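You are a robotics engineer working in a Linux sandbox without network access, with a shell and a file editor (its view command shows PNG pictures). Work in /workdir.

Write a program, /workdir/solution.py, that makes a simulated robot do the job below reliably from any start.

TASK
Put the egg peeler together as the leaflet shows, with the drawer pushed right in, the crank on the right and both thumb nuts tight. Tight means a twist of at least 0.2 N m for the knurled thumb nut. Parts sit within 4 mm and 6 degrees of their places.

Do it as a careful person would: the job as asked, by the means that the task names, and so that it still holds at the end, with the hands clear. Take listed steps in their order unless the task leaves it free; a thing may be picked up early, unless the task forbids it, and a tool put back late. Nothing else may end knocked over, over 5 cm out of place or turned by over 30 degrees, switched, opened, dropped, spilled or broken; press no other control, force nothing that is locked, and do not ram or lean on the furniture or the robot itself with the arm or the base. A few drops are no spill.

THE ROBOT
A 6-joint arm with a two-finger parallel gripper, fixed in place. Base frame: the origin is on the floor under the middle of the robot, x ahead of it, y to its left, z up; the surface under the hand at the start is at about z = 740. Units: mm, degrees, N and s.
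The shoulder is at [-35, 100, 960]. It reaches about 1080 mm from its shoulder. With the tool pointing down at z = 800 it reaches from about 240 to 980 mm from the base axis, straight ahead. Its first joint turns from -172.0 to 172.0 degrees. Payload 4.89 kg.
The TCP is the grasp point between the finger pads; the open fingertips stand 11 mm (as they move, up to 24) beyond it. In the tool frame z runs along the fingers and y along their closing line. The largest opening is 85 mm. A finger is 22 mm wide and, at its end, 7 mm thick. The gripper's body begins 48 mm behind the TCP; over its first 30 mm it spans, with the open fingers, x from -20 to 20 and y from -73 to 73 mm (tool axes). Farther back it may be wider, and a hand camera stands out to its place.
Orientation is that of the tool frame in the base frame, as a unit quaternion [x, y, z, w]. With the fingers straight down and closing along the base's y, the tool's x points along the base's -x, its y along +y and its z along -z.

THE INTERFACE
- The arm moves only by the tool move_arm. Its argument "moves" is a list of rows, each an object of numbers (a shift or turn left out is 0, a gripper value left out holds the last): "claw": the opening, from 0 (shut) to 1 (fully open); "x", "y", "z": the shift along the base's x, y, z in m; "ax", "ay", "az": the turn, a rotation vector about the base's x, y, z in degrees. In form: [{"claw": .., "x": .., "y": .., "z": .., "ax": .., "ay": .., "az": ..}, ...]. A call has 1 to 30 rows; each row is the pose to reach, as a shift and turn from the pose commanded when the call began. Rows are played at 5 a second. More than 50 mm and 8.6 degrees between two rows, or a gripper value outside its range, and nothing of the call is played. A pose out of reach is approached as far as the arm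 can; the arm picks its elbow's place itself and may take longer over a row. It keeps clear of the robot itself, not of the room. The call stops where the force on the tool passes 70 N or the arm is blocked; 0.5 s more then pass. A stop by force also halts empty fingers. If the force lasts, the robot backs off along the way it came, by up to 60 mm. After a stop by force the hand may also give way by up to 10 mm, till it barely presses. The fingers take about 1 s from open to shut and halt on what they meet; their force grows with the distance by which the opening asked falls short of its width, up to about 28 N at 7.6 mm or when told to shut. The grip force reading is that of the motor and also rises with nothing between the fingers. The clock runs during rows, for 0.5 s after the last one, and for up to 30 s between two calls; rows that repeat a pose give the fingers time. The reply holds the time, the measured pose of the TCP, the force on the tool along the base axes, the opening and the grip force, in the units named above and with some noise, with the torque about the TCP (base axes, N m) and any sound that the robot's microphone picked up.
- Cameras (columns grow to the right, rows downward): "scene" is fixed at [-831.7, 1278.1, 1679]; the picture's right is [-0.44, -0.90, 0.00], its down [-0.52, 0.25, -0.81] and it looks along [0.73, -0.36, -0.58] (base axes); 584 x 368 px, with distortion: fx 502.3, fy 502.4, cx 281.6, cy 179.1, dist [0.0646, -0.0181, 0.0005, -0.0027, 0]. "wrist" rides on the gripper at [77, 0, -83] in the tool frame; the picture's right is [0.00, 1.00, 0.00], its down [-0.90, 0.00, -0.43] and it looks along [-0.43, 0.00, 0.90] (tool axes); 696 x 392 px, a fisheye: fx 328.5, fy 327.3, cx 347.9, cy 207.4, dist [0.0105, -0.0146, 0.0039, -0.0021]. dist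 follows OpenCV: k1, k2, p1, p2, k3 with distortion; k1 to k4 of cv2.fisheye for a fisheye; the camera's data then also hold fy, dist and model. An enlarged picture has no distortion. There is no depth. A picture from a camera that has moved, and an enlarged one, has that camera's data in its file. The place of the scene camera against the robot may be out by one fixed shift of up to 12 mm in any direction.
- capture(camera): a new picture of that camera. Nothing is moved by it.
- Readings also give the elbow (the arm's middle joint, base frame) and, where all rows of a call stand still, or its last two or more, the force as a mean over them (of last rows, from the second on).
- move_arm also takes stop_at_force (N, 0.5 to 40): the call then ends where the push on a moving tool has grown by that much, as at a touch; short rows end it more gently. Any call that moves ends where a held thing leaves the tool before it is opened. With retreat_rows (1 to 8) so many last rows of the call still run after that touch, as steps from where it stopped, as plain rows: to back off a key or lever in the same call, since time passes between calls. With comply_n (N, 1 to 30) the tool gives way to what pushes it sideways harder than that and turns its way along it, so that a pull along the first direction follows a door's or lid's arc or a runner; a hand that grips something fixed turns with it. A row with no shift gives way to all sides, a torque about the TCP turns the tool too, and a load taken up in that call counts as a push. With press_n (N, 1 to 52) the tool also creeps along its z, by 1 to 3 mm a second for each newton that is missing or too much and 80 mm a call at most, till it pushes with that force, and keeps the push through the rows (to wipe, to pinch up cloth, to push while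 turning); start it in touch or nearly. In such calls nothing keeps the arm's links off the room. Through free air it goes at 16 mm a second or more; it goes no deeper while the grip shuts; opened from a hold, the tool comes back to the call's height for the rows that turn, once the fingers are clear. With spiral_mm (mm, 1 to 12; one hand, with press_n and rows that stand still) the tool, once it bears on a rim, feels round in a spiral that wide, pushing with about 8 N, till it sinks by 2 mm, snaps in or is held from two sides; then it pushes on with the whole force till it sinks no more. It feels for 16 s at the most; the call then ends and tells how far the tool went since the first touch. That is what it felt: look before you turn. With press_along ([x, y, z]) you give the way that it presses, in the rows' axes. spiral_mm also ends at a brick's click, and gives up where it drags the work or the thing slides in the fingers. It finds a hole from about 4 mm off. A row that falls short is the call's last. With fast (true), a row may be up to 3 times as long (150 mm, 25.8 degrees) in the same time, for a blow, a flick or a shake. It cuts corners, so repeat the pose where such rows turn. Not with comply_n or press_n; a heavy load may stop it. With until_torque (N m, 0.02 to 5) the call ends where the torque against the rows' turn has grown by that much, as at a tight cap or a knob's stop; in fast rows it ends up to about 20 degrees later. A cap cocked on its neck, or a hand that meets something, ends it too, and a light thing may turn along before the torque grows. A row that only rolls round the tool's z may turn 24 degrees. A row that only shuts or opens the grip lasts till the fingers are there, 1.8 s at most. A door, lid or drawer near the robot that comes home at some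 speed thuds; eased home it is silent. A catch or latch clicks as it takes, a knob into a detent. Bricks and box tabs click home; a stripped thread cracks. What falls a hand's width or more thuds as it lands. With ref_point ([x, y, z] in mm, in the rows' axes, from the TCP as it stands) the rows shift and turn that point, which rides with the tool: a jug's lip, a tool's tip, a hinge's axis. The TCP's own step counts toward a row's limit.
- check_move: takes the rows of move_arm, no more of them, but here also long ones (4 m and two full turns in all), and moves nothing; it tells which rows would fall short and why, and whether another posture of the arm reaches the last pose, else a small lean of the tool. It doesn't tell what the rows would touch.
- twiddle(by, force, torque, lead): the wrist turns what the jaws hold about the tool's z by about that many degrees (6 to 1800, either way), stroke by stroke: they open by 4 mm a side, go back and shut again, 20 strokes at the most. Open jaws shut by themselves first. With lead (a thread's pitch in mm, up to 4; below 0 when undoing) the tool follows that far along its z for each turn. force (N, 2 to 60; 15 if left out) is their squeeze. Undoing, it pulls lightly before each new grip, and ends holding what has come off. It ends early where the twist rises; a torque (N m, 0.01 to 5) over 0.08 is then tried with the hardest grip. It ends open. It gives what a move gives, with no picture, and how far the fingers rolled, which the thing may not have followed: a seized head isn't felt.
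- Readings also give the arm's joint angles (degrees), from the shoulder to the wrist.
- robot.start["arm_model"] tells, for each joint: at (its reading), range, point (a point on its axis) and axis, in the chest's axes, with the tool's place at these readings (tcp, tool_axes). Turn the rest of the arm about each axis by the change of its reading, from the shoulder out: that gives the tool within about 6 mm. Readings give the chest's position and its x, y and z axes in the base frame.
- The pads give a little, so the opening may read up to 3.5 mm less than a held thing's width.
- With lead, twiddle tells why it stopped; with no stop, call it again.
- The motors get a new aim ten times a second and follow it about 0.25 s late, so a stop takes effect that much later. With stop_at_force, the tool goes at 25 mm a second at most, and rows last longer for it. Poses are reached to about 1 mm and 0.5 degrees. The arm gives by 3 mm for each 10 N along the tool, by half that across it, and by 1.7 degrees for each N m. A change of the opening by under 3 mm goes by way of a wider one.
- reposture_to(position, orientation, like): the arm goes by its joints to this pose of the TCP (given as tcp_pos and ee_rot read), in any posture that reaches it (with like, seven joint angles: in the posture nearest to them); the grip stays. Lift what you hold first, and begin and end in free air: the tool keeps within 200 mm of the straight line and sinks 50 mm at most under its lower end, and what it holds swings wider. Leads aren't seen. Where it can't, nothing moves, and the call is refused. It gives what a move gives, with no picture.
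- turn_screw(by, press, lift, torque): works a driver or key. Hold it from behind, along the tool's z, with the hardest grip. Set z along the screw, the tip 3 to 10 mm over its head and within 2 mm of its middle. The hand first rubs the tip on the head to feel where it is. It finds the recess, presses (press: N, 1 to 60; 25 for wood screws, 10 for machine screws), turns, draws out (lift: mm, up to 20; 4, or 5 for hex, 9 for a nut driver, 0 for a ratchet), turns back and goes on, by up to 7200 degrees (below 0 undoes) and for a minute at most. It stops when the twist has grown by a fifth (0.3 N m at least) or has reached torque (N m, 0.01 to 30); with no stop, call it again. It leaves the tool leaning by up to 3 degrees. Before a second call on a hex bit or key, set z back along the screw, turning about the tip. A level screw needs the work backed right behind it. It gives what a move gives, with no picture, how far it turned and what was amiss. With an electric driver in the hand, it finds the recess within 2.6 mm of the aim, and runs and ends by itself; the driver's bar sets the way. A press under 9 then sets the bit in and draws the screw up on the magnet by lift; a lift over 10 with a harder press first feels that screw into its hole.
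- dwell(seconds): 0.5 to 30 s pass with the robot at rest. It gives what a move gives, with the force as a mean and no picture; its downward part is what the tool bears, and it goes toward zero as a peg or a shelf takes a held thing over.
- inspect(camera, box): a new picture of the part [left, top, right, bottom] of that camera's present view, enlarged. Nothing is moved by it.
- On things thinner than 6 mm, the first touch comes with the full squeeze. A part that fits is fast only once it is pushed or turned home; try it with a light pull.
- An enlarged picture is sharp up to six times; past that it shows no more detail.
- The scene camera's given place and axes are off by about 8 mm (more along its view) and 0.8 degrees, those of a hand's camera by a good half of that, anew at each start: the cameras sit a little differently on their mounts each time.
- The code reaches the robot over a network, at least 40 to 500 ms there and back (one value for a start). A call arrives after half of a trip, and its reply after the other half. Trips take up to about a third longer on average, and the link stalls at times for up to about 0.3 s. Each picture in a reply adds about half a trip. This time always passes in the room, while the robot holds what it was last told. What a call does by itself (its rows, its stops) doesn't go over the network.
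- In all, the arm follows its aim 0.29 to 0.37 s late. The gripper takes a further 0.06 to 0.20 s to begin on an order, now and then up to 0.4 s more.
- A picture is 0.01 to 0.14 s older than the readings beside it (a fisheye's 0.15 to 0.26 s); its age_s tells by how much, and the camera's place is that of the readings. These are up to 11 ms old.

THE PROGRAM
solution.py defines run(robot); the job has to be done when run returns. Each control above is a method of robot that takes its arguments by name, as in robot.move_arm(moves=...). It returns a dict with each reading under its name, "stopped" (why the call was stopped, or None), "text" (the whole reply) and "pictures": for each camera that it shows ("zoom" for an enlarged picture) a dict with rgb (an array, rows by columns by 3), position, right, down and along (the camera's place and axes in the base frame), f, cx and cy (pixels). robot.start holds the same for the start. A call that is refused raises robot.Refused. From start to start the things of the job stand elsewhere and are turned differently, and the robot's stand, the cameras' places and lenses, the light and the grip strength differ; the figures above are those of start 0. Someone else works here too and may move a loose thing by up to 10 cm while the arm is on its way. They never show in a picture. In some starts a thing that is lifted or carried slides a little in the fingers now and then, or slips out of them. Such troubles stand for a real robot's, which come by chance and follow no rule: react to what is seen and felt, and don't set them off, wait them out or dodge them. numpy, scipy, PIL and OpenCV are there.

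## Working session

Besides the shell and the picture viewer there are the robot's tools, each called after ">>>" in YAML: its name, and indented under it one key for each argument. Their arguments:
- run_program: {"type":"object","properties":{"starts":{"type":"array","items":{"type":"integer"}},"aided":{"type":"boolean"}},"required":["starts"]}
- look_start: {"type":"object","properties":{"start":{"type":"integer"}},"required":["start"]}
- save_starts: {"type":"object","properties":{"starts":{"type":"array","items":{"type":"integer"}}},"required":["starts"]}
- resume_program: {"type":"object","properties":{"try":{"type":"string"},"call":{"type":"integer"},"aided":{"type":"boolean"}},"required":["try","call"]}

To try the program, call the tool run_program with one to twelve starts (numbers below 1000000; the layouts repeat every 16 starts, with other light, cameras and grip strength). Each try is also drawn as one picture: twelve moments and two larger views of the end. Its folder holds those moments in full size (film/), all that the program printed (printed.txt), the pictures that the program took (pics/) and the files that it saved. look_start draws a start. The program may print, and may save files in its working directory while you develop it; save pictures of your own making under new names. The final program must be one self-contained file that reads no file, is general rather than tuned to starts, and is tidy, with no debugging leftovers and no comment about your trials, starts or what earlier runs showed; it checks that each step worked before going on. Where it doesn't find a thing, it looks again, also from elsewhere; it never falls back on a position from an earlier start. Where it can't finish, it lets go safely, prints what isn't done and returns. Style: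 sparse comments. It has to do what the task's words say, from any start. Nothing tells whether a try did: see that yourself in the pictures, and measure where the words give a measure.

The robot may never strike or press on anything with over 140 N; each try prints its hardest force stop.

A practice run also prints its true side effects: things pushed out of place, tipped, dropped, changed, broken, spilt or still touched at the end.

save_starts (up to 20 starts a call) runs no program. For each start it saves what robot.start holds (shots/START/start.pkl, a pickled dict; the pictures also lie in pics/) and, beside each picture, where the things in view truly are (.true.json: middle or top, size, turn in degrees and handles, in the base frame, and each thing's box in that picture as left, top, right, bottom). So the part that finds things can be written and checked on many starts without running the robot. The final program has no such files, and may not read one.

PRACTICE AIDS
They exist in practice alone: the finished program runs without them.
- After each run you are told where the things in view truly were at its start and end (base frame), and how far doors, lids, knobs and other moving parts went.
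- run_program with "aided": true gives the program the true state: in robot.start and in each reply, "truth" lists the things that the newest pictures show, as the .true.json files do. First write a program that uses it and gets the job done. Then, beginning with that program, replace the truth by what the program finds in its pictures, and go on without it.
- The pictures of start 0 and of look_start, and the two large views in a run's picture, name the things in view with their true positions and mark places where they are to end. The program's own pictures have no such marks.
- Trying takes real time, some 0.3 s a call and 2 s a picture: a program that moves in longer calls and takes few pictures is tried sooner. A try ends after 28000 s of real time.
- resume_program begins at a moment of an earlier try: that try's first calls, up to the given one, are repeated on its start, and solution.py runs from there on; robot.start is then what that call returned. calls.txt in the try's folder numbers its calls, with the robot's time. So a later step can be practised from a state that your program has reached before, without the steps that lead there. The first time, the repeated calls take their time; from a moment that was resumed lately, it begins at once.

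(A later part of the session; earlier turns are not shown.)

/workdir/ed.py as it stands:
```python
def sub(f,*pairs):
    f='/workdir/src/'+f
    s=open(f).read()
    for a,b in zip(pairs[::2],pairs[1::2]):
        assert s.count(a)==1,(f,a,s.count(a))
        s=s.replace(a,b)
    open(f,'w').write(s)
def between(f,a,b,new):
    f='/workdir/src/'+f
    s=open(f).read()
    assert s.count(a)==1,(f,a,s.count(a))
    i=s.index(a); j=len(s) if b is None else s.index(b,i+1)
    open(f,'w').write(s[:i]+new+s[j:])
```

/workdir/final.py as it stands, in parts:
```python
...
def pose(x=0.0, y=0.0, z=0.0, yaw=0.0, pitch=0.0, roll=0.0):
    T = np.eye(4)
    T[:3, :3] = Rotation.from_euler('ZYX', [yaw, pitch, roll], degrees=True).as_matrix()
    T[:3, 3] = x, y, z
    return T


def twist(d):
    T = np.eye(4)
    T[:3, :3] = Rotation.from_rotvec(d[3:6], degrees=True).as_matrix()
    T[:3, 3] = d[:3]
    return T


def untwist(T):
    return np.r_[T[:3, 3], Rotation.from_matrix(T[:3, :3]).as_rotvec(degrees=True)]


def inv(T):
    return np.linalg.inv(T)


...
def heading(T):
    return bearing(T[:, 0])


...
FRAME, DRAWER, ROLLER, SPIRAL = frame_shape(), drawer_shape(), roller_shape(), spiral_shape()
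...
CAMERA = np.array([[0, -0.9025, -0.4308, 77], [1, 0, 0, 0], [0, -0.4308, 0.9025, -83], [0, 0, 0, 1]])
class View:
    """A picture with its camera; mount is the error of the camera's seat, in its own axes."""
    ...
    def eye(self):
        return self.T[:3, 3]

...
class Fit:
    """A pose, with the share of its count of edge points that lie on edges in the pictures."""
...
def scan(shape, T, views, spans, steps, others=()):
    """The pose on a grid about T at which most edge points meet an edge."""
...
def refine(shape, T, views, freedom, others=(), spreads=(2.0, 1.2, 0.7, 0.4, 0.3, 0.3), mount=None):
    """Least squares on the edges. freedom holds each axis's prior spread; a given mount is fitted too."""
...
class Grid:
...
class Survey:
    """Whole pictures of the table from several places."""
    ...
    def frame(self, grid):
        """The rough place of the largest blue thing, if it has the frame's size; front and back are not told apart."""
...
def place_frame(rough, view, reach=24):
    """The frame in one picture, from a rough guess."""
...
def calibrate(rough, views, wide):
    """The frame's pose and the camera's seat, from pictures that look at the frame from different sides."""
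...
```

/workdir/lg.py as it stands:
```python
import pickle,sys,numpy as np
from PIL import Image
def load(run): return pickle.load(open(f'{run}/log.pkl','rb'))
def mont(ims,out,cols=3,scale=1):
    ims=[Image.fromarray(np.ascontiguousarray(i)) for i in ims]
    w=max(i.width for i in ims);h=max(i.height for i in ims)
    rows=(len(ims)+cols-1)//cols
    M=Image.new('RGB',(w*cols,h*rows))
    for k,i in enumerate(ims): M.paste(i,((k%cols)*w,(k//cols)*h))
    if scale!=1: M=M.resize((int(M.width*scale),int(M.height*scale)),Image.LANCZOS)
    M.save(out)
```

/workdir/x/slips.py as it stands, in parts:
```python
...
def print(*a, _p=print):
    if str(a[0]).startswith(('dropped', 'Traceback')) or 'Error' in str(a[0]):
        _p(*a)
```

View /workdir/runs/039_start143/film.png

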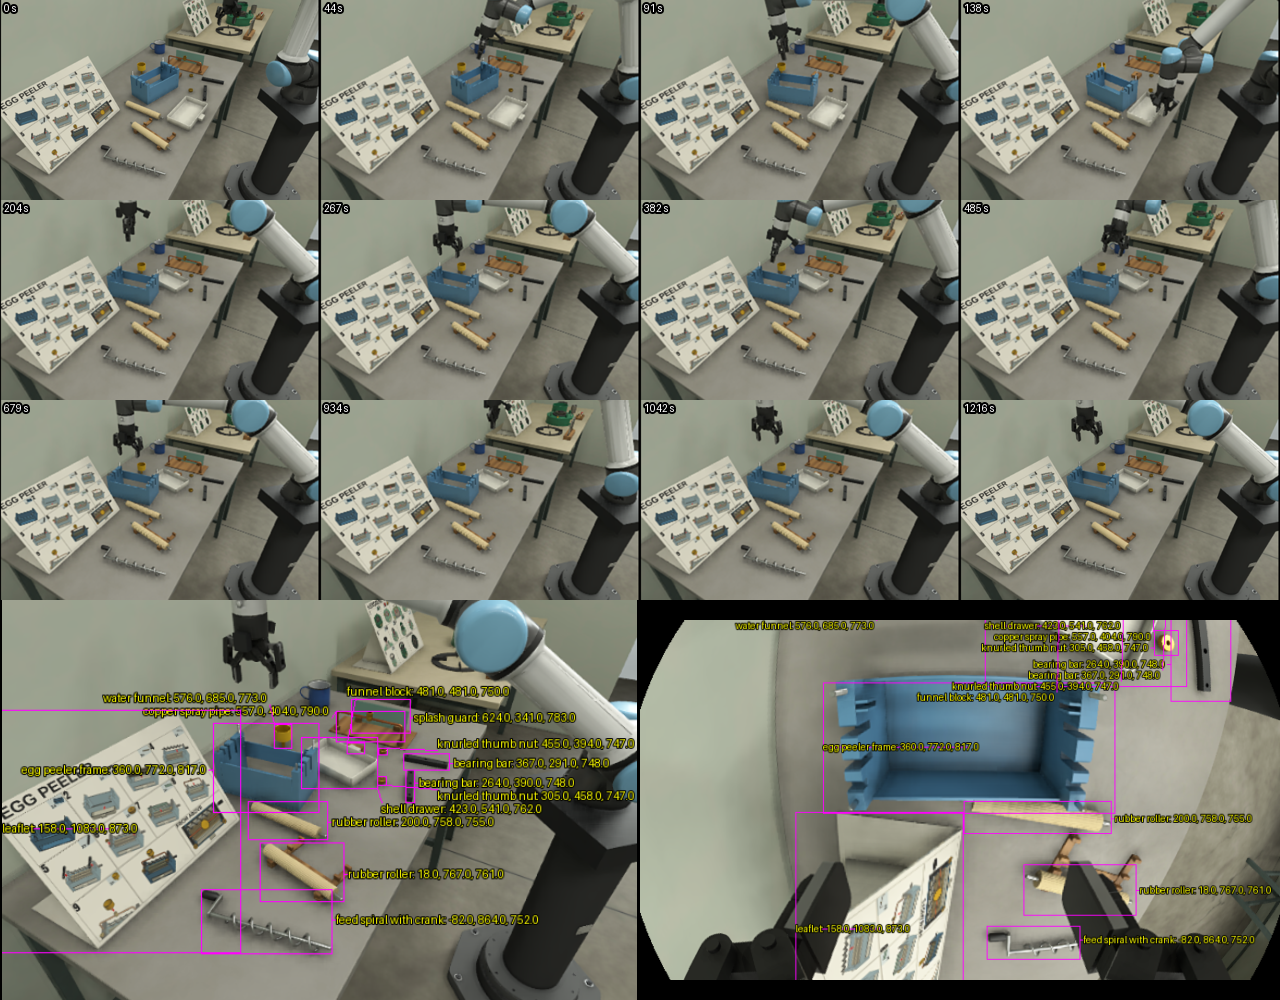

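```bash
cd /workdir; ls runs/039_start143 runs/039_start143/film; ls runs/039_start143/pics | wc -l; ls runs/039_start143/pics | head -100 | tr '\n' ' '; head -130 runs/039_start143/calls.txt | tr '\n' ';'
```

```text
runs/039_start143:
calls.txt
film
film.png
pics
printed.txt
solution.py

runs/039_start143/film:
00_0s.png
01_44s.png
02_91s.png
03_138s.png
04_204s.png
05_267s.png
06_382s.png
07_485s.png
08_679s.png
09_934s.png
10_1042s.png
11_1216s.png
596
000_scene.json 000_scene.png 000_wrist.json 000_wrist.png 002_wrist.json 002_wrist.png 004_wrist.json 004_wrist.png 007_wrist.json 007_wrist.png 009_wrist.json 009_wrist.png 011_wrist.json 011_wrist.png 014_wrist.json 014_wrist.png 016_wrist.json 016_wrist.png 018_wrist.json 018_wrist.png 021_wrist.json 021_wrist.png 023_wrist.json 023_wrist.png 027_zoom.json 027_zoom.png 030_zoom.json 030_zoom.png 032_zoom.json 032_zoom.png 035_zoom.json 035_zoom.png 037_zoom.json 037_zoom.png 048_zoom.json 048_zoom.png 051_zoom.json 051_zoom.png 053_zoom.json 053_zoom.png 063_zoom.json 063_zoom.png 065_zoom.json 065_zoom.png 068_zoom.json 068_zoom.png 072_zoom.json 072_zoom.png 079_wrist.json 079_wrist.png 084_wrist.json 084_wrist.png 086_wrist.json 086_wrist.png 088_wrist.json 088_wrist.png 091_wrist.json 091_wrist.png 093_wrist.json 093_wrist.png 095_wrist.json 095_wrist.png 097_wrist.json 097_wrist.png 100_wrist.json 100_wrist.png 102_wrist.json 102_wrist.png 104_wrist.json 104_wrist.png 107_zoom.json 107_zoom.png 109_zoom.json 109_zoom.png 111_zoom.json 111_zoom.png 115_zoom.json 115_zoom.png 117_zoom.json 117_zoom.png 120_zoom.json 120_zoom.png 122_zoom.json 122_zoom.png 124_zoom.json 124_zoom.png 127_wrist.json 127_wrist.png 129_wrist.json 129_wrist.png 131_wrist.json 131_wrist.png 133_wrist.json 133_wrist.png 135_wrist.json 135_wrist.png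 137_wrist.json 137_wrist.png 140_wrist.json 140_wrist.png 1 2.5 s move_arm;2 2.5 s capture;3 4.8 s move_arm;4 4.8 s capture;5 7.1 s move_arm;6 7.2 s capture;7 9.3 s move_arm;8 9.3 s capture;9 11.6 s move_arm;10 11.7 s capture;11 14.0 s move_arm;12 14.0 s capture;13 16.1 s move_arm;14 16.2 s capture;15 18.7 s move_arm;16 18.7 s capture;17 21.2 s move_arm;18 21.3 s capture;19 23.7 s move_arm;20 23.8 s capture;21 31.8 s move_arm;22 33.5 s move_arm;23 33.5 s inspect;24 37.4 s move_arm;25 37.5 s inspect;26 41.4 s move_arm;27 41.5 s inspect;28 43.6 s move_arm;29 43.7 s inspect;30 47.6 s move_arm;31 47.6 s inspect;32 69.4 s move_arm;33 72.9 s move_arm;34 79.5 s move_arm;35 81.2 s move_arm;36 83.0 s move_arm;37 84.7 s move_arm;38 86.9 s move_arm;39 87.0 s inspect;40 90.7 s move_arm;41 90.7 s inspect;42 94.4 s move_arm;43 94.5 s inspect;44 101.1 s move_arm;45 104.3 s move_arm;46 108.8 s move_arm;47 110.6 s move_arm;48 112.2 s move_arm;49 114.7 s move_arm;50 114.8 s inspect;51 118.5 s move_arm;52 118.5 s inspect;53 122.2 s move_arm;54 122.3 s inspect;55 127.4 s move_arm;56 129.7 s move_arm;57 129.7 s inspect;58 130.7 s move_arm;59 134.3 s move_arm;60 135.9 s move_arm;61 138.4 s move_arm;62 142.8 s move_arm;63 142.9 s capture;64 144.4 s move_arm;65 148.0 s move_arm;66 150.2 s move_arm;67 150.3 s capture;68 152.6 s move_arm;69 152.7 s capture;70 155.0 s move_arm;71 155.0 s capture;72 156.9 s move_arm;73 157.0 s capture;74 159.2 s move_arm;75 159.3 s capture;76 161.6 s move_arm;77 161.6 s capture;78 163.7 s move_arm;79 163.8 s capture;80 166.3 s move_arm;81 166.3 s capture;82 168.8 s move_arm;83 168.8 s capture;84 171.3 s move_arm;85 171.4 s capture;86 176.7 s move_arm;87 176.8 s inspect;88 180.4 s move_arm;89 180.5 s inspect;90 184.2 s move_arm;91 184.2 s inspect;92 191.4 s move_arm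;93 194.5 s move_arm;94 194.5 s inspect;95 199.2 s move_arm;96 199.3 s inspect;97 203.8 s move_arm;98 203.8 s inspect;99 205.6 s move_arm;100 205.6 s inspect;101 210.5 s move_arm;102 210.6 s inspect;103 219.5 s move_arm;104 219.6 s capture;105 221.9 s move_arm;106 221.9 s capture;107 224.2 s move_arm;108 224.3 s capture;109 226.4 s move_arm;110 226.4 s capture;111 228.7 s move_arm;112 228.8 s capture;113 231.0 s move_arm;114 231.1 s capture;115 233.2 s move_arm;116 233.2 s capture;117 235.7 s move_arm;118 235.8 s capture;119 238.3 s move_arm;120 238.3 s capture;121 240.8 s move_arm;122 240.9 s capture;123 249.9 s move_arm;124 251.4 s move_arm;125 251.4 s inspect;126 256.1 s move_arm;127 256.3 s inspect;128 260.6 s move_arm;129 260.6 s inspect;130 262.4 s move_arm;
```

```bash
cd /workdir; python - <<'E'
import cv2, numpy as np
d='runs/039_start143/'
fs=['film/03_138s.png','pics/072_zoom.png','pics/079_wrist.png','film/04_204s.png']
ims=[cv2.resize(cv2.imread(d+f),(800,500)) for f in fs]
cv2.imwrite('v/a.png',np.vstack([np.hstack(ims[:2]),np.hstack(ims[2:])]))
fs=['107','109','111','115','117','120','122','124']
ims=[cv2.resize(cv2.imread(d+f'pics/{f}_zoom.png'),(400,300)) for f in fs]
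cv2.imwrite('v/b.png',np.vstack([np.hstack(ims[:4]),np.hstack(ims[4:])]))
E
cat runs/039_start143/pics/079_wrist.json; cat runs/039_start143/pics/115_zoom.json; grep -v '#dev$' src/d_find.py
```

```text
{"position": [366.9, 482.7, 977.9], "right": [-0.608, 0.794, -0.0034], "down": [0.7174, 0.5511, 0.4262], "along": [0.3402, 0.2566, -0.9046], "f": 328.5, "cx": 347.9, "cy": 207.4, "fy": 327.3, "dist": [0.0105, -0.0146, 0.0039, -0.0021], "model": "fisheye", "age_s": 0.227}{"position": [396.3, 721.0, 1098.9], "right": [0.9506, 0.3106, 0.0012], "down": [0.3098, -0.9478, -0.0754], "along": [-0.0222, 0.072, -0.9971], "f": 403.6, "cx": 360.8, "cy": 435.5, "age_s": 0.221}
# ---------------------------------------------------------------- finding things on the table

class Grid:
    def __init__(self, points, margin, cell):
        points = np.asarray(points)[..., :2].reshape(-1, 2)
        self.cell, self.low = cell, points.min(0) - margin
        self.size = np.ceil((points.max(0) + margin - self.low) / cell).astype(int)
        self.xy = self.low + cell * np.stack(np.indices(self.size), -1)

    def level(self, z):
        return np.dstack([self.xy, np.full(self.size, z)])

    def index(self, points):
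        i = np.rint((np.asarray(points)[..., :2] - self.low) / self.cell).astype(int).clip(0, self.size - 1)
        return i[..., 0], i[..., 1]

    def hull(self, points):
        mask = np.zeros(self.size, np.uint8)
        cells = np.rint((np.asarray(points)[:, :2] - self.low) / self.cell).astype(np.int32)
        return cv2.fillConvexPoly(mask, cv2.convexHull(cells[:, ::-1].copy()), 1) > 0

    def distance(self, mask):
        return ndimage.distance_transform_edt(~mask) * self.cell


def areas(mask):
    """For each cell of the mask, the size of its connected patch."""
    labels, _ = ndimage.label(mask)
    return np.bincount(labels.ravel())[labels] * mask


def disc(radius):
    return norm(np.stack(np.indices((2 * radius + 1,) * 2), -1) - radius) <= radius + 0.3


def rectangle(x, y):
    return np.array([(a, b, 0.0) for a, b in itertools.product(x, y)])


def footprint(shape, T, margin=0.0):
    low, high = (shape.points - shape.radii[:, None]).min(0), (shape.points + shape.radii[:, None]).max(0)
    for a, b, _ in shape.rods:
        low, high = np.min([low, a, b], 0), np.max([high, a, b], 0)
    return apply(T, list(itertools.product(*zip(low - margin, high + margin))))


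def tints(image):
    return np.dstack([image[..., 0] - image[..., 1], image[..., 2] - image[..., 1], image.mean(2)])


def paint(colours, low, high):
    """How well colours, as redness, blueness and lightness against the table's, lie in a range."""
    outside = np.maximum(np.subtract(low, colours), colours - high).clip(0) / [0.05, 0.07, 0.15]
    return (1 - norm(outside)).clip(0)


BLUE = (-0.5, 0.13, -0.7), (-0.18, 0.33, 0.4)
WHITE = (-0.06, -0.05, 0.17), (0.04, 0.1, 1.0)
CREAM = (0.01, -0.26, 0.0), (0.12, -0.12, 0.8)
DARK = (-0.08, -0.04, -1.6), (0.04, 0.1, -0.25)
BRASS = (-0.02, -1.3, -1.0), (0.28, -0.38, 0.7)
GREEN = (-0.4, -0.2, -0.6), (-0.07, 0.03, 0.4)
COPPER = (0.22, -0.6, -0.9), (0.6, -0.15, 0.3)
WOOD = (0.12, -0.45, -1.0), (0.4, -0.13, 0.5)
GREY = (-0.035, -0.06, -0.45), (0.06, 0.04, 0.6)
STEEL = (-0.06, -0.08, -2.0), (0.08, 0.08, 2.0)


class Kind:
    """A sort of part: the heights and rolls at which it rests, and the level and spots by which it is found."""

    def __init__(self, shape, count, heights, level, colour, spots, period=180, least=0.25, rolls=(0,)):
        self.shape, self.count, self.heights, self.level = shape, count, heights, level
        self.colour, self.spots, self.period, self.least = colour, np.array(spots, float), period, least
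        self.rests = [pose(z=np.mean(heights), roll=roll) for roll in rolls]
        self.on_table = pose(z=heights[0] * (shape in (ROLLER, SPIRAL)), roll=rolls[0])


def spots_along(xs, y, z):
    return [(x, y, z) for x in xs]


def spots_round(radius, z):
    return [radius * direction(a) + z * Z for a in range(0, 360, 45)]


HANDLE_SPOTS = spots_along((-30, -10, 0, 10, 30), -74, 28)
KINDS = {kind.shape: kind for kind in (
    Kind(FUNNEL, 1, (0, 5), 68.5, BRASS, spots_round(20, 66), 0),
    Kind(DRAWER, 1, (0,), 33.6, WHITE, spots_along((-50, 0, 50), -15, 30) + spots_along((-50, 0, 50), 15, 30)),
    Kind(ROLLER, 2, (15, 21.3), 18, CREAM, spots_along(range(-80, 81, 20), 0, 8)),
    Kind(PIPE, 1, (6,), 74.3, COPPER, spots_along((-90, -60, -30, 30, 60, 90), 0, 68.3)),
    Kind(GUARD, 1, (6,), 81, GREEN, spots_along(range(-80, 81, 20), 0, 55)),
    Kind(BAR, 2, (0,), 16, DARK, spots_along((-40, -27, -14, 14, 27, 40), 0, 14), least=0.4),
    Kind(SPIRAL, 1, (15.5,), 15, DARK, spots_along((144, 151, 158), -CRANK, 0), 360, rolls=(8, 172)),
    Kind(NUT, 2, (0,), 14.7, BRASS, spots_round(8, 14), 0, 0.45))}


class Survey:
    """Whole pictures of the table from several places."""

    def __init__(self, views, table, middle):
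        self.views, self.table, self.colours, self.clear = views, table, [], []
        for view in views:
            uv = np.stack(np.indices(view.rgb.shape[:2])[::-1], -1)
            far = view.on_level(uv[::4, ::4], table)
            hand = view.hidden(far.reshape(-1, 3)).reshape(far.shape[:2])
            clear = view.inside(uv) & ~ndimage.binary_dilation(hand).repeat(4, 0).repeat(4, 1)[:len(uv), :uv.shape[1]]
            colours = tints(view.tones)
            seen = clear[::4, ::4]
            near = norm(far - middle)[seen]
            grey = colours[::4, ::4][seen][near <= max(400, np.percentile(near, 15))]
            self.colours.append(colours - np.median(grey, 0))
            self.clear.append(clear.astype(np.float32))

    def mask(self, points):
        for view, clear in zip(self.views, self.clear):
            uv = view.project(points).clip(-2000, 2000).astype(np.int32)
            cv2.fillConvexPoly(clear, cv2.convexHull(uv), 0)

    def layers(self, points):
        """Each picture's colours at the points, with how well it sees them."""
        for view, colours, clear in zip(self.views, self.colours, self.clear):
            uv = view.project(points)
            yield sample(colours, uv), sample(clear, uv) * (400 / norm(points - view.eye).clip(300)) ** 4

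    def share(self, points, colour):
        good, total = 0.0, 0.02
        for colours, weight in self.layers(points):
            good, total = good + weight * paint(colours, *colour), total + weight
        return good / total

    def edges(self, grid, z):
        """Edges that lie on a level, as complex numbers of twice their normal's angle."""
        field, total = 0.0, 0.1
        for colours, weight in self.layers(grid.level(z)):
            gx, gy = np.gradient(colours * [1.3, 0.8, 1.0], axis=(0, 1))
            square = ((gx + 1j * gy) ** 2).sum(2)
            weight = ndimage.minimum_filter(weight, 3)
            field, total = field + weight * square / (np.abs(square) + 0.04 ** 2), total + weight
        return (field / total).astype(np.complex64)

    def guesses(self, kind, grid, allowed, number):
        """The poses at which the part's outline from above best meets the edges and colours."""
        field = self.edges(grid, self.table + kind.level) * allowed
        height = apply(kind.rests[0], kind.spots)[:, 2].mean()
        colour = self.share(grid.level(self.table + height), kind.colour).astype(np.float32) * allowed
        maps = [np.ascontiguousarray(m) for m in (field.real, field.imag, colour)]
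        best, which, poses = np.full(grid.size, -1.0, np.float32), np.zeros(grid.size, int), []
        for rest in kind.rests:
            points, tangents, _ = kind.shape.outline(apply(inv(rest), (1, 1, 3000)))
            level = (np.abs(apply(rest, points)[:, 2] - kind.level) < 15) & (np.abs(tangents @ rest[2, :3]) < 0.6)
            points, tangents = points[level], tangents[level]
            size = norm(points[:, :2]).max()
            half = int(size / grid.cell) + 3
            if not poses:
                shape = [fft.next_fast_len(n + half, True) for n in grid.size]
                maps = fft.rfft2(maps, shape)
            for yaw in np.arange(0, kind.period or 1e-3, np.degrees(1.4 * grid.cell / size)):
                T, stamp = pose(yaw=yaw) @ rest, np.zeros((3, *shape), np.float32)
                angle = 2 * np.arctan2(*(tangents @ T[1::-1, :3].T).T)
                for layer, where, values in zip(stamp, (points, points, kind.spots),
                                                (-np.cos(angle), -np.sin(angle), 0.3)):
                    np.add.at(layer, tuple(-np.rint(apply(T, where)[:, :2] / grid.cell).astype(int).T),
                              values / len(where))
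                score = fft.irfft2((maps * fft.rfft2(stamp)).sum(0), shape)[:grid.size[0], :grid.size[1]]
                which[score > best] = len(poses)
                best = np.maximum(best, score)
                poses.append(T)
        for _ in range(number):
            at = np.unravel_index(best.argmax(), best.shape)
            yield pose(*grid.xy[at], self.table) @ poses[which[at]]
            best[norm(grid.xy - grid.xy[at]) < 18] = -1

    def find(self, kind, grid, allowed, others=(), spare=2):
        """Fits of that sort of part, the likeliest first, each with its merit."""
        found = []
        for T in self.guesses(kind, grid, allowed, spare + kind.count):
            origin = T[None, None, :3, 3]
            views = [view for view, clear in zip(self.views, self.clear) if sample(clear, view.project(origin))]
            views = sorted(views, key=lambda view: norm(view.eye - T[:3, 3]))[:4]
            if kind.shape is DRAWER:
                T = self.facing(T)
            T = scan(kind.shape, T, views, (15, 4, 3, 0, 0, 2 * bool(kind.period)), (1.5, 1, 3, 1, 1, 1), others)
            T = refine(kind.shape, T, views, (3, 3, 3, 0.1, 0.1, 2), others, (1.5, 1.0)).T
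            T[2, 3] = min(np.add(kind.heights, self.table), key=lambda z: abs(T[2, 3] + 1 - z))
            fit = refine(kind.shape, T, views, (3, 3, 0, 0.1, 0.1, 2), others, (1.0, 0.7))
            fit.merit = fit.support * (0.4 + 0.6 * self.share(apply(fit.T, kind.spots)[None], kind.colour).mean())
            found.append(fit)
        return sorted(found, key=lambda fit: -fit.merit)

    def parts(self, wanted, grid, allowed, others=()):
        """The (shape, pose) of the wanted shapes that are seen."""
        found, allowed = [], allowed.copy()
        for shape, kind in KINDS.items():
            left = wanted.count(shape)
            for fit in self.find(kind, grid, allowed, [*others, *found]) if left else ():
                if left and fit.merit > kind.least and allowed[grid.index(fit.T[:3, 3])]:
                    found.append((shape, fit.T))
                    allowed &= ~grid.hull(footprint(shape, fit.T, 4))
                    left -= 1
        return found

    def steel(self, centre):
        """For each picture, how densely colourless edges lie."""
        for view, colours in zip(self.views, self.colours):
            edges = np.square(np.gradient(colours[..., 2])).sum(0)
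            edges *= ndimage.minimum_filter(paint(colours, *STEEL), 7) / (edges + 0.03 ** 2)
            yield 1.5 * cv2.GaussianBlur(edges, (0, 0), 4 * view.focal[0] / norm(view.eye - centre))

    def agreement(self, maps, points):
        """The mean of the pictures' maps at the points, over those that see them."""
        votes, seen = 0.0, 0.0
        for view, values, clear in zip(self.views, maps, self.clear):
            uv = view.project(points)
            weight = sample(clear, uv) > 0
            votes, seen = votes + weight * sample(values.astype(np.float32), uv), seen + weight
        return votes / np.maximum(seen, 2.3)

    def seeds(self, kind, maps, grid, others):
        """Points at which the maps agree, away from known parts."""
        cells = np.vstack([grid.level(self.table + z)[::2, ::2] for z in range(2, 200, 4)])
        seeds = cells[self.agreement(maps, cells) > 0.75]
        for shape, T in others:
            distance, nearest = KDTree(apply(T, shape.points)).query(seeds)
            seeds = seeds[distance > shape.radii[nearest] + (0 if shape is FRAME else 12 if shape is kind.shape else 8)]
        return seeds

    def tumbles(self, kind, seeds, number=16):
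        """Poses, any way up, at which the part's edges meet edges of its colour: a random search from the seeds."""
        shape, random, fields = kind.shape, np.random.default_rng(0), []
        for colours, clear in zip(self.colours, self.clear):
            own = paint(colours, *kind.colour)
            gy, gx = np.gradient(np.dstack([colours, own]), axis=(0, 1))
            square = ((gx + 1j * gy) ** 2).sum(2)
            square *= ndimage.maximum_filter(own, 5) * clear / (np.abs(square) + 0.06 ** 2)
            fields.append(np.dstack([square.real, square.imag]).astype(np.float32))
        some = random.permutation(np.r_[:len(shape.points), np.flatnonzero(shape.radii)])[:70]
        points = shape.points[some] - middle(shape)
        flanks = (shape.radii[some] * random.choice([-1, 1], len(some)))[:, None]
        size, R = norm(points).max(), Rotation.random(4000, random_state=0).as_matrix()
        centres = random.choice(seeds, len(R)) - np.einsum('nij,nj->ni', R, random.choice(points, len(R)))

        def merit(R, centres):
            world = points @ R.transpose(0, 2, 1) + centres[:, None]
            tangents = shape.tangents[some] @ R.transpose(0, 2, 1)
            total = -0.01 * (self.table - 3 - world[..., 2].min(1)).clip(0)
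            for view, field in zip(self.views, soft):
                normals = np.cross(tangents, unit(world - view.eye))
                u, v = (normals @ view.T[:3, :2]).T
                a, b = sample(field, view.project(world + flanks * unit(normals))).T
                total += (a * (u * u - v * v) + 2 * b * u * v).mean(0)
            return total
        for blur in np.geomspace(0.06 * size + 1.5, 1.2, 4):
            soft = [cv2.GaussianBlur(field, (0, 0), blur * view.focal[0] / norm(view.eye - seeds.mean(0)))
                    for view, field in zip(self.views, fields)]
            best = merit(R, centres)
            for step in np.tile([2 * blur, blur, 0.5 * blur], 9):
                turned = Rotation.from_rotvec(random.normal(0, 1.3 * step / size, centres.shape)).as_matrix() @ R
                shifted = centres + random.normal(0, 0.7 * step, centres.shape)
                score = merit(turned, shifted)
                better = score > best
                R[better], centres[better], best[better] = turned[better], shifted[better], score[better]
            order = np.argsort(-best)
            bins = np.rint(np.c_[centres / (0.25 * size), 2 * R[:, :, 2], 2 * R[:, :, 0] * bool(kind.period)])[order]
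            order = order[np.sort(np.unique(bins, axis=0, return_index=True)[1])][:len(R) // 3]
            R, centres = R[order], centres[order]
        turns = Rotation.from_matrix(R[:number]).as_rotvec(degrees=True)
        return [twist(np.r_[centre, turn]) @ pose(*-middle(shape)) for centre, turn in zip(centres, turns)]

    def leanings(self, maps, seeds, others, number=3):
        """Poses of the spiral along straight rows of seeds, each turned and shifted till its handle lies on dark."""
        random, found = np.random.default_rng(0), []
        settings = np.array([flip @ pose(x, roll=roll) for flip in (pose(), pose(yaw=180))
                             for x in range(-60, 61, 3) for roll in range(0, 360, 10)])
        handles = np.array([apply(T, spots_along(range(135, 168, 8), -CRANK, 0)) for T in settings])
        while len(seeds) > 5 and len(found) < number:
            a, b = random.choice(seeds, (2, 3000))
            lines = (a + b)[:, None] / 2 + unit(b - a)[:, None] * np.linspace(-100, 100, 21)[:, None]
            line = lines[(self.agreement(maps, lines).mean(1) * (norm(b - a) > 40)).argmax()]
            way = unit(line[-1] - line[0])
            T = pose(*line.mean(0), bearing(way), -np.degrees(np.arcsin(way[2])))
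            T = T @ settings[self.share(apply(T, handles), DARK).mean(1).argmax()]
            found.append(scan(SPIRAL, T, self.views, (18, 3, 3, 0, 1.5, 1.5), (1.5, 1.5, 1.5, 1, 0.75, 0.75), others))
            seeds = seeds[norm(np.cross(seeds - line[0], way)) > 15]
        return found

    def seek(self, kind, centre, radius, others, hints=()):
        """The best fit of a part that may have fallen within the radius."""
        shape = kind.shape
        grid = Grid([centre], radius + norm(shape.points - middle(shape)).max(), 3)
        allowed = ~np.any([grid.hull(footprint(*thing)) for thing in others], 0)
        guesses = [*hints, *(fit.T for fit in self.find(kind, grid, allowed, others, 1))]
        maps = [*self.steel(centre)] if shape is SPIRAL else [paint(colours, *kind.colour) for colours in self.colours]
        seeds = self.seeds(kind, maps, grid, others)
        if shape is SPIRAL:
            guesses += self.leanings(maps, seeds, others)
        elif len(seeds):
            rolls = {NUT: (0, 180), BAR: (0, 90)}.get(shape, (0,))
            guesses += [rolled_over(shape, T, roll) for T in self.tumbles(kind, seeds) for roll in rolls]
        fits = [settle(shape, T, self.views, others) for T in guesses]
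        if shape is DRAWER:
            fits = [refine(shape, self.facing(fit.T), self.views, [3] * 6, others) for fit in fits]
        for fit in fits:
            colour = self.share(apply(fit.T, kind.spots)[None], kind.colour).mean()
            fit.merit = (fit.support - 0.3) * (0.2 + 0.8 * colour) * fit.count / len(shape.points) / len(self.views)
            points, level = apply(fit.T, shape.points), self.table + (42 if shape is DRAWER else 26)
            afloat = points[:, 2].min() > level and allowed[grid.index(points)].all()
            if afloat or any(other is shape and norm(apply(T - fit.T, middle(shape))) < 14 for other, T in others):
                fit.merit = -1.0
        return max(fits, key=lambda fit: fit.merit)

    def bare(self, grid):
        """Where some picture shows a wide stretch of smooth grey table."""
        votes = np.zeros(grid.size)
        for colours, weight in self.layers(grid.level(self.table)):
            gx, gy = np.gradient(colours, axis=(0, 1))
            smooth = (np.hypot(norm(gx), norm(gy)) < 0.045) & (paint(colours, *GREY) > 0.5)
            votes += areas(ndimage.binary_opening(smooth & (weight > 0.1))) * grid.cell ** 2 > 5000
        return votes > 0

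    def screened(self, grid, boxes):
        """Where the boxes hide the table from all pictures that reach there."""
        reached, seen = np.zeros((2, *grid.size), bool)
        for view, (_, weight) in zip(self.views, self.layers(grid.level(self.table))):
            height = view.eye[2] - self.table
            shadows = [grid.hull(view.eye + (box - view.eye) * height / (view.eye[2] - box[:, 2:])) for box in boxes]
            reached |= weight > 0.1
            seen |= (weight > 0.1) & ~np.any(shadows, 0)
        return reached & ~seen

    def contrast(self, points):
        """How much lighter the middle points are than the two outer ones."""
        light, total = 0.0, 1e-3
        for colours, weight in self.layers(points[None]):
            light += weight.min() * (np.median(colours[0, 1:-1, 2]) - colours[0, [0, -1], 2].max())
            total += weight.min()
        return light / total

    def facing(self, T):
        """The drawer's pose, turned so that its handle is on the side that shows one."""
        return max(T, T @ pose(yaw=180), key=lambda T: self.contrast(apply(T, HANDLE_SPOTS)))

    def frame(self, grid):
        """The rough place of the largest blue thing, if it has the frame's size; front and back are not told apart."""
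        blue = np.min([self.share(grid.level(self.table + z), BLUE) for z in (5, 50, 95)], 0) > 0.45
        sizes = areas(ndimage.binary_opening(blue, iterations=3))
        if sizes.max() * grid.cell ** 2 < 0.5 * 4 * WALL_OUT * HALF_DEPTH:
            return None
        cells = grid.xy[sizes == sizes.max()]
        centre, (a, b), angle = cv2.minAreaRect(cells.astype(np.float32))
        return pose(*centre, self.table, angle + (0 if a > b else 90))


def place_frame(rough, view, reach=24):
    """The frame in one picture, from a rough guess."""
    fits = []
    for turn in (0, 180):
        T = scan(FRAME, rough @ pose(yaw=turn), [view], (reach, reach, 6, 0, 0, 12), (2.5, 2.5, 6, 1, 1, 1.5))
        fits.append(refine(FRAME, T, [view], (9, 9, 9, 1, 1, 3), spreads=(3, 2, 1.5, 1.0, 0.7, 0.4, 0.3)))
    return max(fits, key=lambda fit: fit.support)


def calibrate(rough, views, wide):
    """The frame's pose and the camera's seat, from pictures that look at the frame from different sides."""
    first = max((place_frame(rough, view) for view in views[:3]), key=lambda fit: fit.support)
    rows, sides, good = [], [], []
    for view in views:
        T = scan(FRAME, first.T, [view], (18, 18, 12, 0, 0, 0), (2, 2, 3, 1, 1, 1))
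        fit = refine(FRAME, T, [view], (9, 9, 9, 1, 1, 1), spreads=(2, 1.5, 1.0, 0.7, 0.4, 0.3))
        if fit.support > 0.7 * first.support:
            R, arm = view.given[:3, :3], fit.T[:3, 3] - view.eye
            rows.append(np.c_[np.eye(3), -R, np.radians(np.cross(arm, R.T).T)])
            sides.append(fit.T[:3, 3])
            good.append(view)
    if len(good) < 3:
        return Fit(first.T)
    prior = np.c_[np.zeros((6, 3)), np.diag([0.03] * 3 + [0.5] * 3)]
    d = np.linalg.lstsq(np.vstack([*rows, prior]), np.r_[np.ravel(sides), np.zeros(6)], rcond=None)[0]
    fit = Fit(pose(*d[:3], heading(first.T)), mount=twist(d[3:]))
    for used in (good, *[good + wide] * 4):
        for view in used:
            view.T = view.given @ fit.mount
        fit = refine(FRAME, fit.T, used, (5, 5, 5, 0.01, 0.01, 2), mount=fit.mount)
    return fit
```

View /workdir/v/a.png

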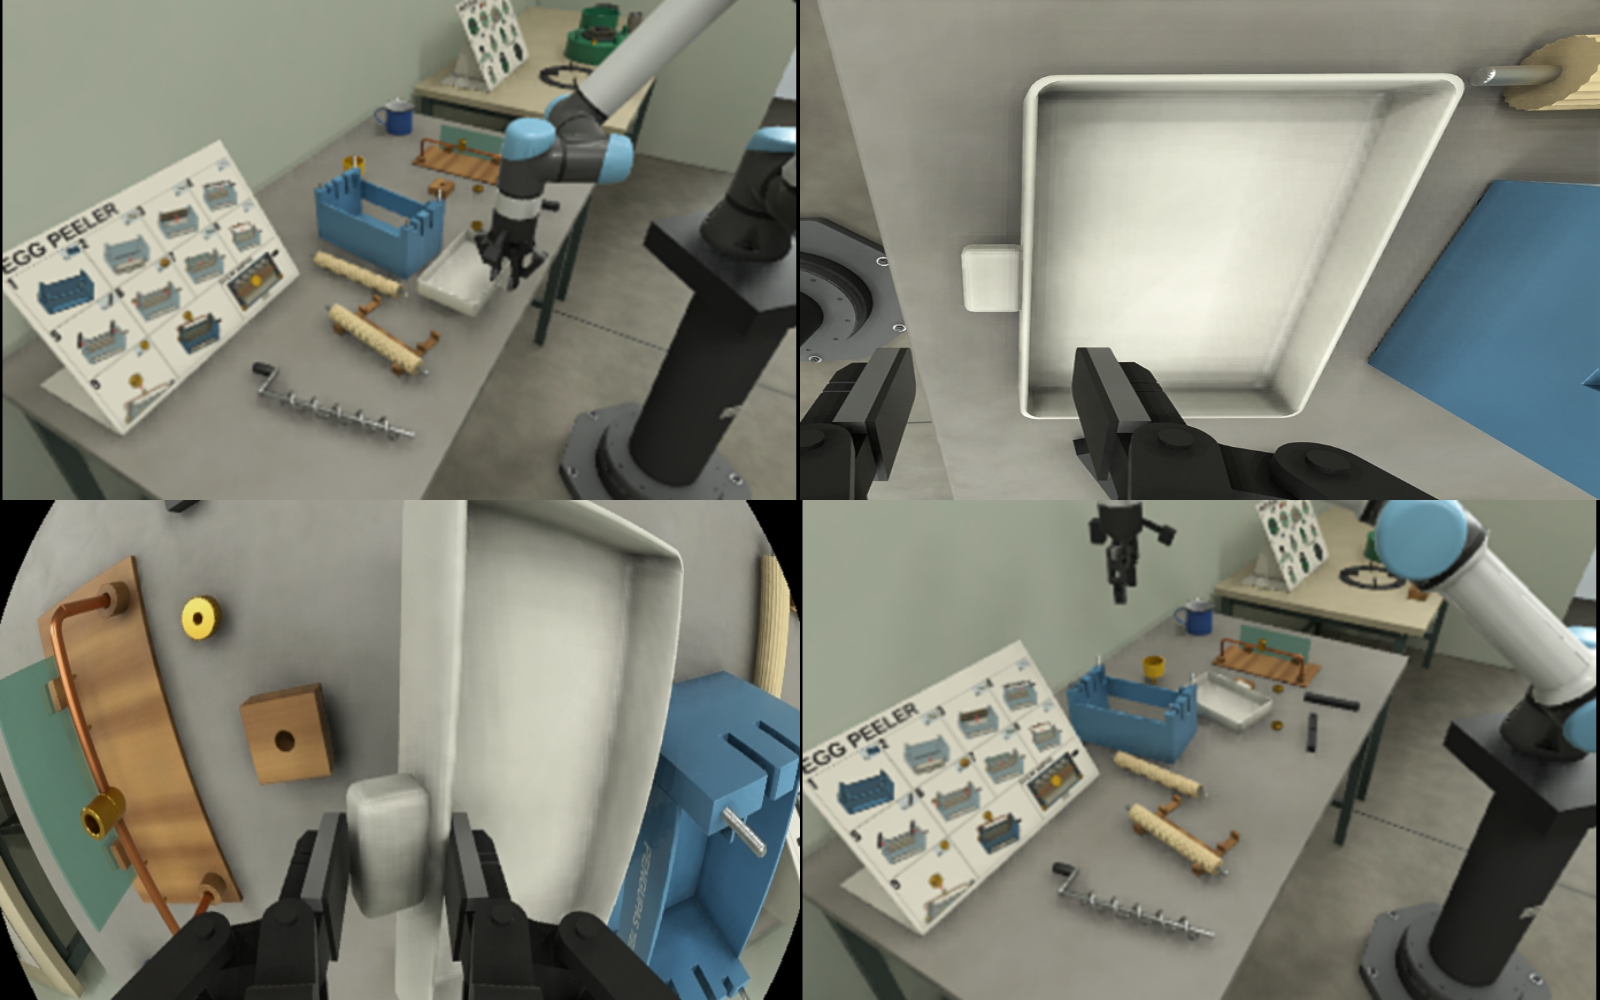

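View /workdir/v/b.png

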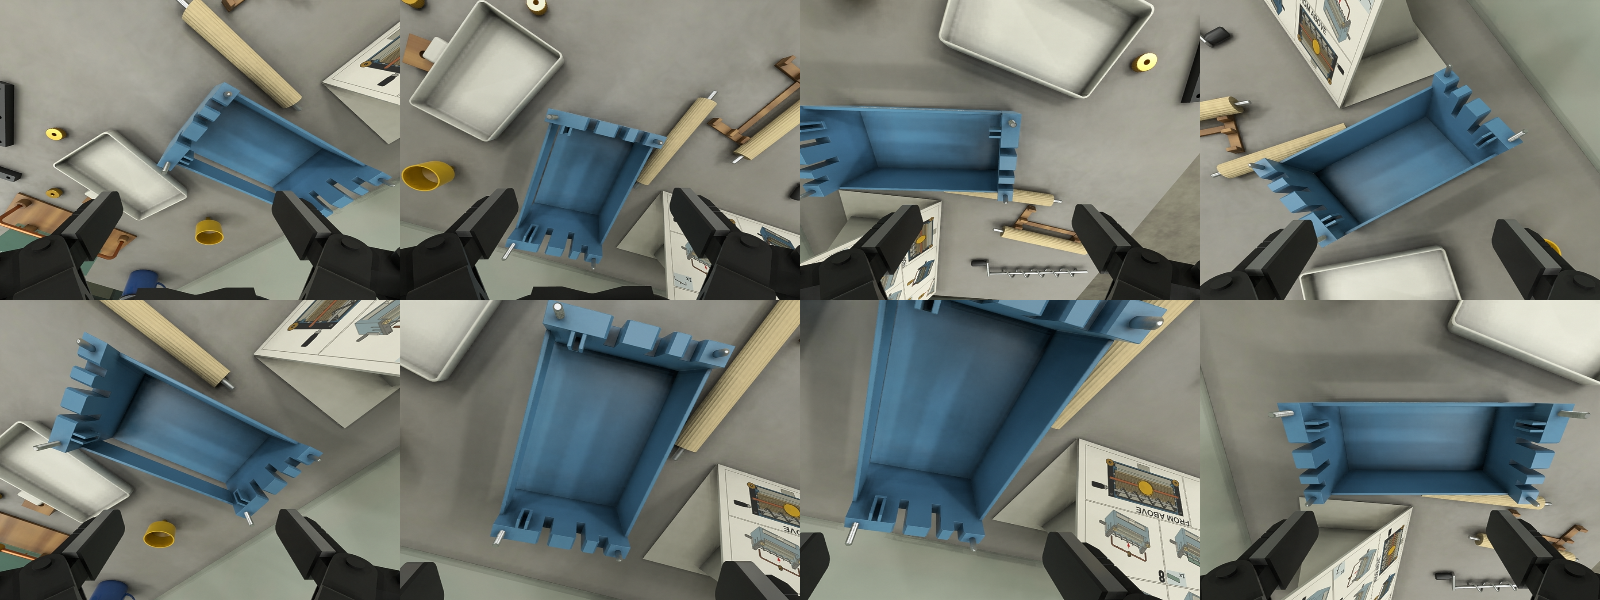

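```bash
cd /workdir; cat dev.py | head -70; cat > t39.py <<'E'
import json, cv2, numpy as np, glob, sys
from final import *
np.set_printoptions(precision=2, suppress=True, linewidth=200)
d='runs/039_start143/pics/'
def load(n, gap=85, mount=np.eye(4)):
    f = glob.glob(d+f'{n:03d}_[wz]*.json')[0]
    p = json.load(open(f)); p['rgb'] = cv2.imread(f[:-4]+'png')[..., ::-1].copy()
    v = View(p)
    return View(p, (v.given @ inv(CAMERA))[:3,3], gap, mount)
if __name__ == '__main__':
    w0 = [load(n, 6) for n in (2,4,7,9,11,14,16,18,21,23)]
    v0 = [load(n) for n in (27,30,32,35,37)]
    fit = calibrate(pose(361,650,740,119), v0[2::-1]+v0[3:], w0)
    print(fit.support, fit.count, untwist(fit.T), untwist(fit.mount))
    M = fit.mount
    w1 = [load(n, 6, M) for n in (84,86,88,91,93,95,97,100,102,104)]
    v1 = [load(n, 85, M) for n in (115,117,120,122,124)]
    c = np.array([400,600,740.])
    rough = Survey(w1, 740, c).frame(Grid([c], 620, 3)); print('rough', untwist(rough))
    for v in v1:
        f = place_frame(rough, v); print(' place', f.support, f.count, untwist(f.T))
    T = pose(360,772,fit.T[2,3],53)
    T = scan(FRAME, T, v1, (6,6,0,0,0,2),(1,1,1,1,1,0.5))
    f = refine(FRAME, T, v1, (5,5,0,0,0,3)); print('true', f.support, f.count, untwist(f.T))
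    for v in v1 + w1:
        g = refine(FRAME, f.T, [v], (0,)*6, spreads=(0.3,)); print('  ', round(g.support,2), g.count)
    f = calibrate(rough, v1[2::-1]+v1[3:], w1); print('cal', f.support, f.count, untwist(f.T), f.mount is not None and untwist(f.mount))
E
python t39.py
```

```text
import glob,pickle,sys,json,time
src=''.join(open(f).read() for f in sorted(glob.glob('/workdir/src/[a-z]_*.py')))
exec(compile(src,'/workdir/src_all.py','exec'),globals())
open('/workdir/src_all.py','w').write(src)
from lg import load,mont
def xview(l,mount=np.eye(4)):
    r=l[2]; H=np.eye(4); H[:3,:3]=Rotation.from_quat(r['ee_rot']).as_matrix(); H[:3,3]=r['tcp_pos']
    return View(l[1],H[:3,3],r["finger_gap"],mount)
def draw(view,items,others=(),scale=1,im=None):
    im=cv2.resize(view.rgb,None,fx=scale,fy=scale,interpolation=cv2.INTER_CUBIC) if im is None else im
    for shape,T in items:
        p=Probes(shape,T,view,2,others)
        if not p.count: continue
        off,good=p.offsets(np.maximum(.4*p.scale,.7))
        for uv,o,g,s in zip(p.uv,off,good,p.scale):
            c=(0,255,0) if g>.4 and abs(o)<max(.6*s,1) else (255,0,0)
            cv2.circle(im,tuple(int(round(x*16)) for x in (uv+.5)*scale-.5),16,c,-1,cv2.LINE_AA,4)
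    return im
np.set_printoptions(precision=2,suppress=True,linewidth=170)
def note(*a,**k): pass
SH={s.name:s for s in (FRAME,*KINDS)}
def lview(e):
    v=View.__new__(View); v.__dict__.update(e['view']); v.rgb=cv2.imdecode(e['jpg'],1); v.tones=np.log(cv2.GaussianBlur(v.rgb.astype(np.float32),(0,0),0.9)+25); return v
def items(l): return [(SH[n],T) for n,T in l]
def show(run,ks,out='v/a.png',cols=3,scale=1,marks=True):
    L=load(glob.glob('runs/'+run)[-1])
    mont([draw(lview(L[k]),items(L[k]['draw']) if marks else [],items(L[k]['others'])) for k in ks],out,cols,scale)
KEY={'shell drawer':'drawer','rubber roller':'rubber roller','feed spiral':'spiral','bearing bar':'bar','thumb nut':'nut','splash guard':'guard','spray pipe':'pipe','water funnel':'water funnel','frame':'frame'}
def truth_of(e,i=0):
    n,T=e['draw'][i]
    c=[t for t in e['truth'].values() if KEY[n] in t['name']]
    return min(c,key=lambda t:norm(t['centre']-T[:3,3])) if c else None
MID={'shell drawer':(0,-11,17),'rubber roller':(0,0,0),'feed spiral':(25,-19.5,0),'bearing bar':(0,0,8),'thumb nut':(0,0,7.5),'splash guard':(0,0,37.5),'spray pipe':(0,0,44.5),'water funnel':(0,0,33),'frame':(0,0,77.5)}
0.81107097864151 9166 [361.58 650.54 738.33   0.     0.02 119.27] [ 1.15  0.54  7.55 -0.46  0.23  0.17]
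rough [376.15 782.9  740.     0.     0.    52.19]
 place 0.8635343313217163 863 [360.91 773.18 738.68  -0.23  -0.04  52.79]
 place 0.8846039772033691 904 [360.98 773.38 738.55  -0.11  -0.11  52.8 ]
 place 0.8833073973655701 757 [361.13 773.79 738.64   0.03  -0.16  52.77]
 place 0.8848162889480591 653 [360.67 773.5  738.31   0.04  -0.13  52.78]
 place 0.8155869245529175 1003 [360.71 773.54 738.79   0.13  -0.1   52.72]
true 0.8510063886642456 4181 [360.71 773.51 738.33  -0.    -0.    52.79]
   0.85 862
   0.88 903
   0.87 757
   0.88 655
   0.79 1004
   0.79 232
   0.91 16
   0.69 478
   0.74 503
   0.71 597
   0.7 519
   0.81 565
   0.79 611
   0.28 566
   0.0 0
cal 0.2777042090892792 8946 [361.84 775.67 734.03   0.    -0.    51.58] [ 3.7  -3.35  3.63 -0.78 -0.59  1.18]
```

```bash
cd /workdir; python - <<'E'
from ed import *
sub('d_find.py', "    fit = Fit(pose(*d[:3], heading(first.T)), mount=twist(d[3:]))\n", "    fit = Fit(pose(*d[:3], heading(first.T)), mount=inv(good[0].given) @ good[0].T @ twist(d[3:]))\n")
E
sh mkf.sh; cat > t40.py <<'E'
from t39 import *
w0 = [load(n, 6) for n in (2,4,7,9,11,14,16,18,21,23)]
v0 = [load(n) for n in (27,30,32,35,37)]
fit = calibrate(pose(361,650,740,119), v0[2::-1]+v0[3:], w0)
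print(fit.support, fit.count, untwist(fit.T), untwist(fit.mount))
M = fit.mount
w1 = [load(n, 6, M) for n in (84,86,88,91,93,95,97,100,102,104)]
v1 = [load(n, 85, M) for n in (115,117,120,122,124)]
f = calibrate(pose(376,783,740,52), v1[2::-1]+v1[3:], w1); print('cal', f.support, f.count, untwist(f.T), f.mount is not None and untwist(f.mount))
v2 = [load(n, 85, M) for n in (63,65,68)]
best = max((refine(FRAME, scan(FRAME, pose(x,y,fit.T[2,3],a), v2, (30,30,0,0,0,12),(2,2,1,1,1,1.5)), v2, (5,5,0,0,0,3)) for x in (300,340) for y in (650,690) for a in (30,45,60)), key=lambda f: f.support)
print('after turn', best.support, untwist(best.T))
for n, g in [(72,40),(79,30)]+[(n,6) for n in (84,86,88,91,93,95,97,100,102,104)]:
    v = load(n, g, M)
    a, b = (refine(FRAME, T, [v], (2,2,0,0,0,.5)) for T in (best.T, f.T))
    print(n, 'old', round(a.support,2), a.count, 'new', round(b.support,2), b.count)
E
python t40.py
```

```text
0.81107097864151 9166 [361.58 650.54 738.33   0.     0.02 119.27] [ 1.15  0.54  7.55 -0.46  0.23  0.17]
cal 0.7716799378395081 8215 [360.72 773.38 738.81  -0.01  -0.01  52.82] [ 0.88  1.13  7.33 -0.35  0.29  0.16]
after turn 0.8523578643798828 [306.73 686.75 738.33  -0.    -0.    37.46]
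72 old 0.93 49 new 0.0 0
79 old 0.1 202 new 0.76 268
84 old 0.06 463 new 0.79 231
86 old 0.05 211 new 0.91 16
88 old 0.09 593 new 0.7 476
91 old 0.07 550 new 0.74 498
93 old 0.06 873 new 0.78 596
95 old 0.09 796 new 0.76 519
97 old 0.06 443 new 0.8 560
100 old 0.08 472 new 0.81 611
102 old 0.09 263 new 0.81 575
104 old 0.0 0 new 0.0 0
```

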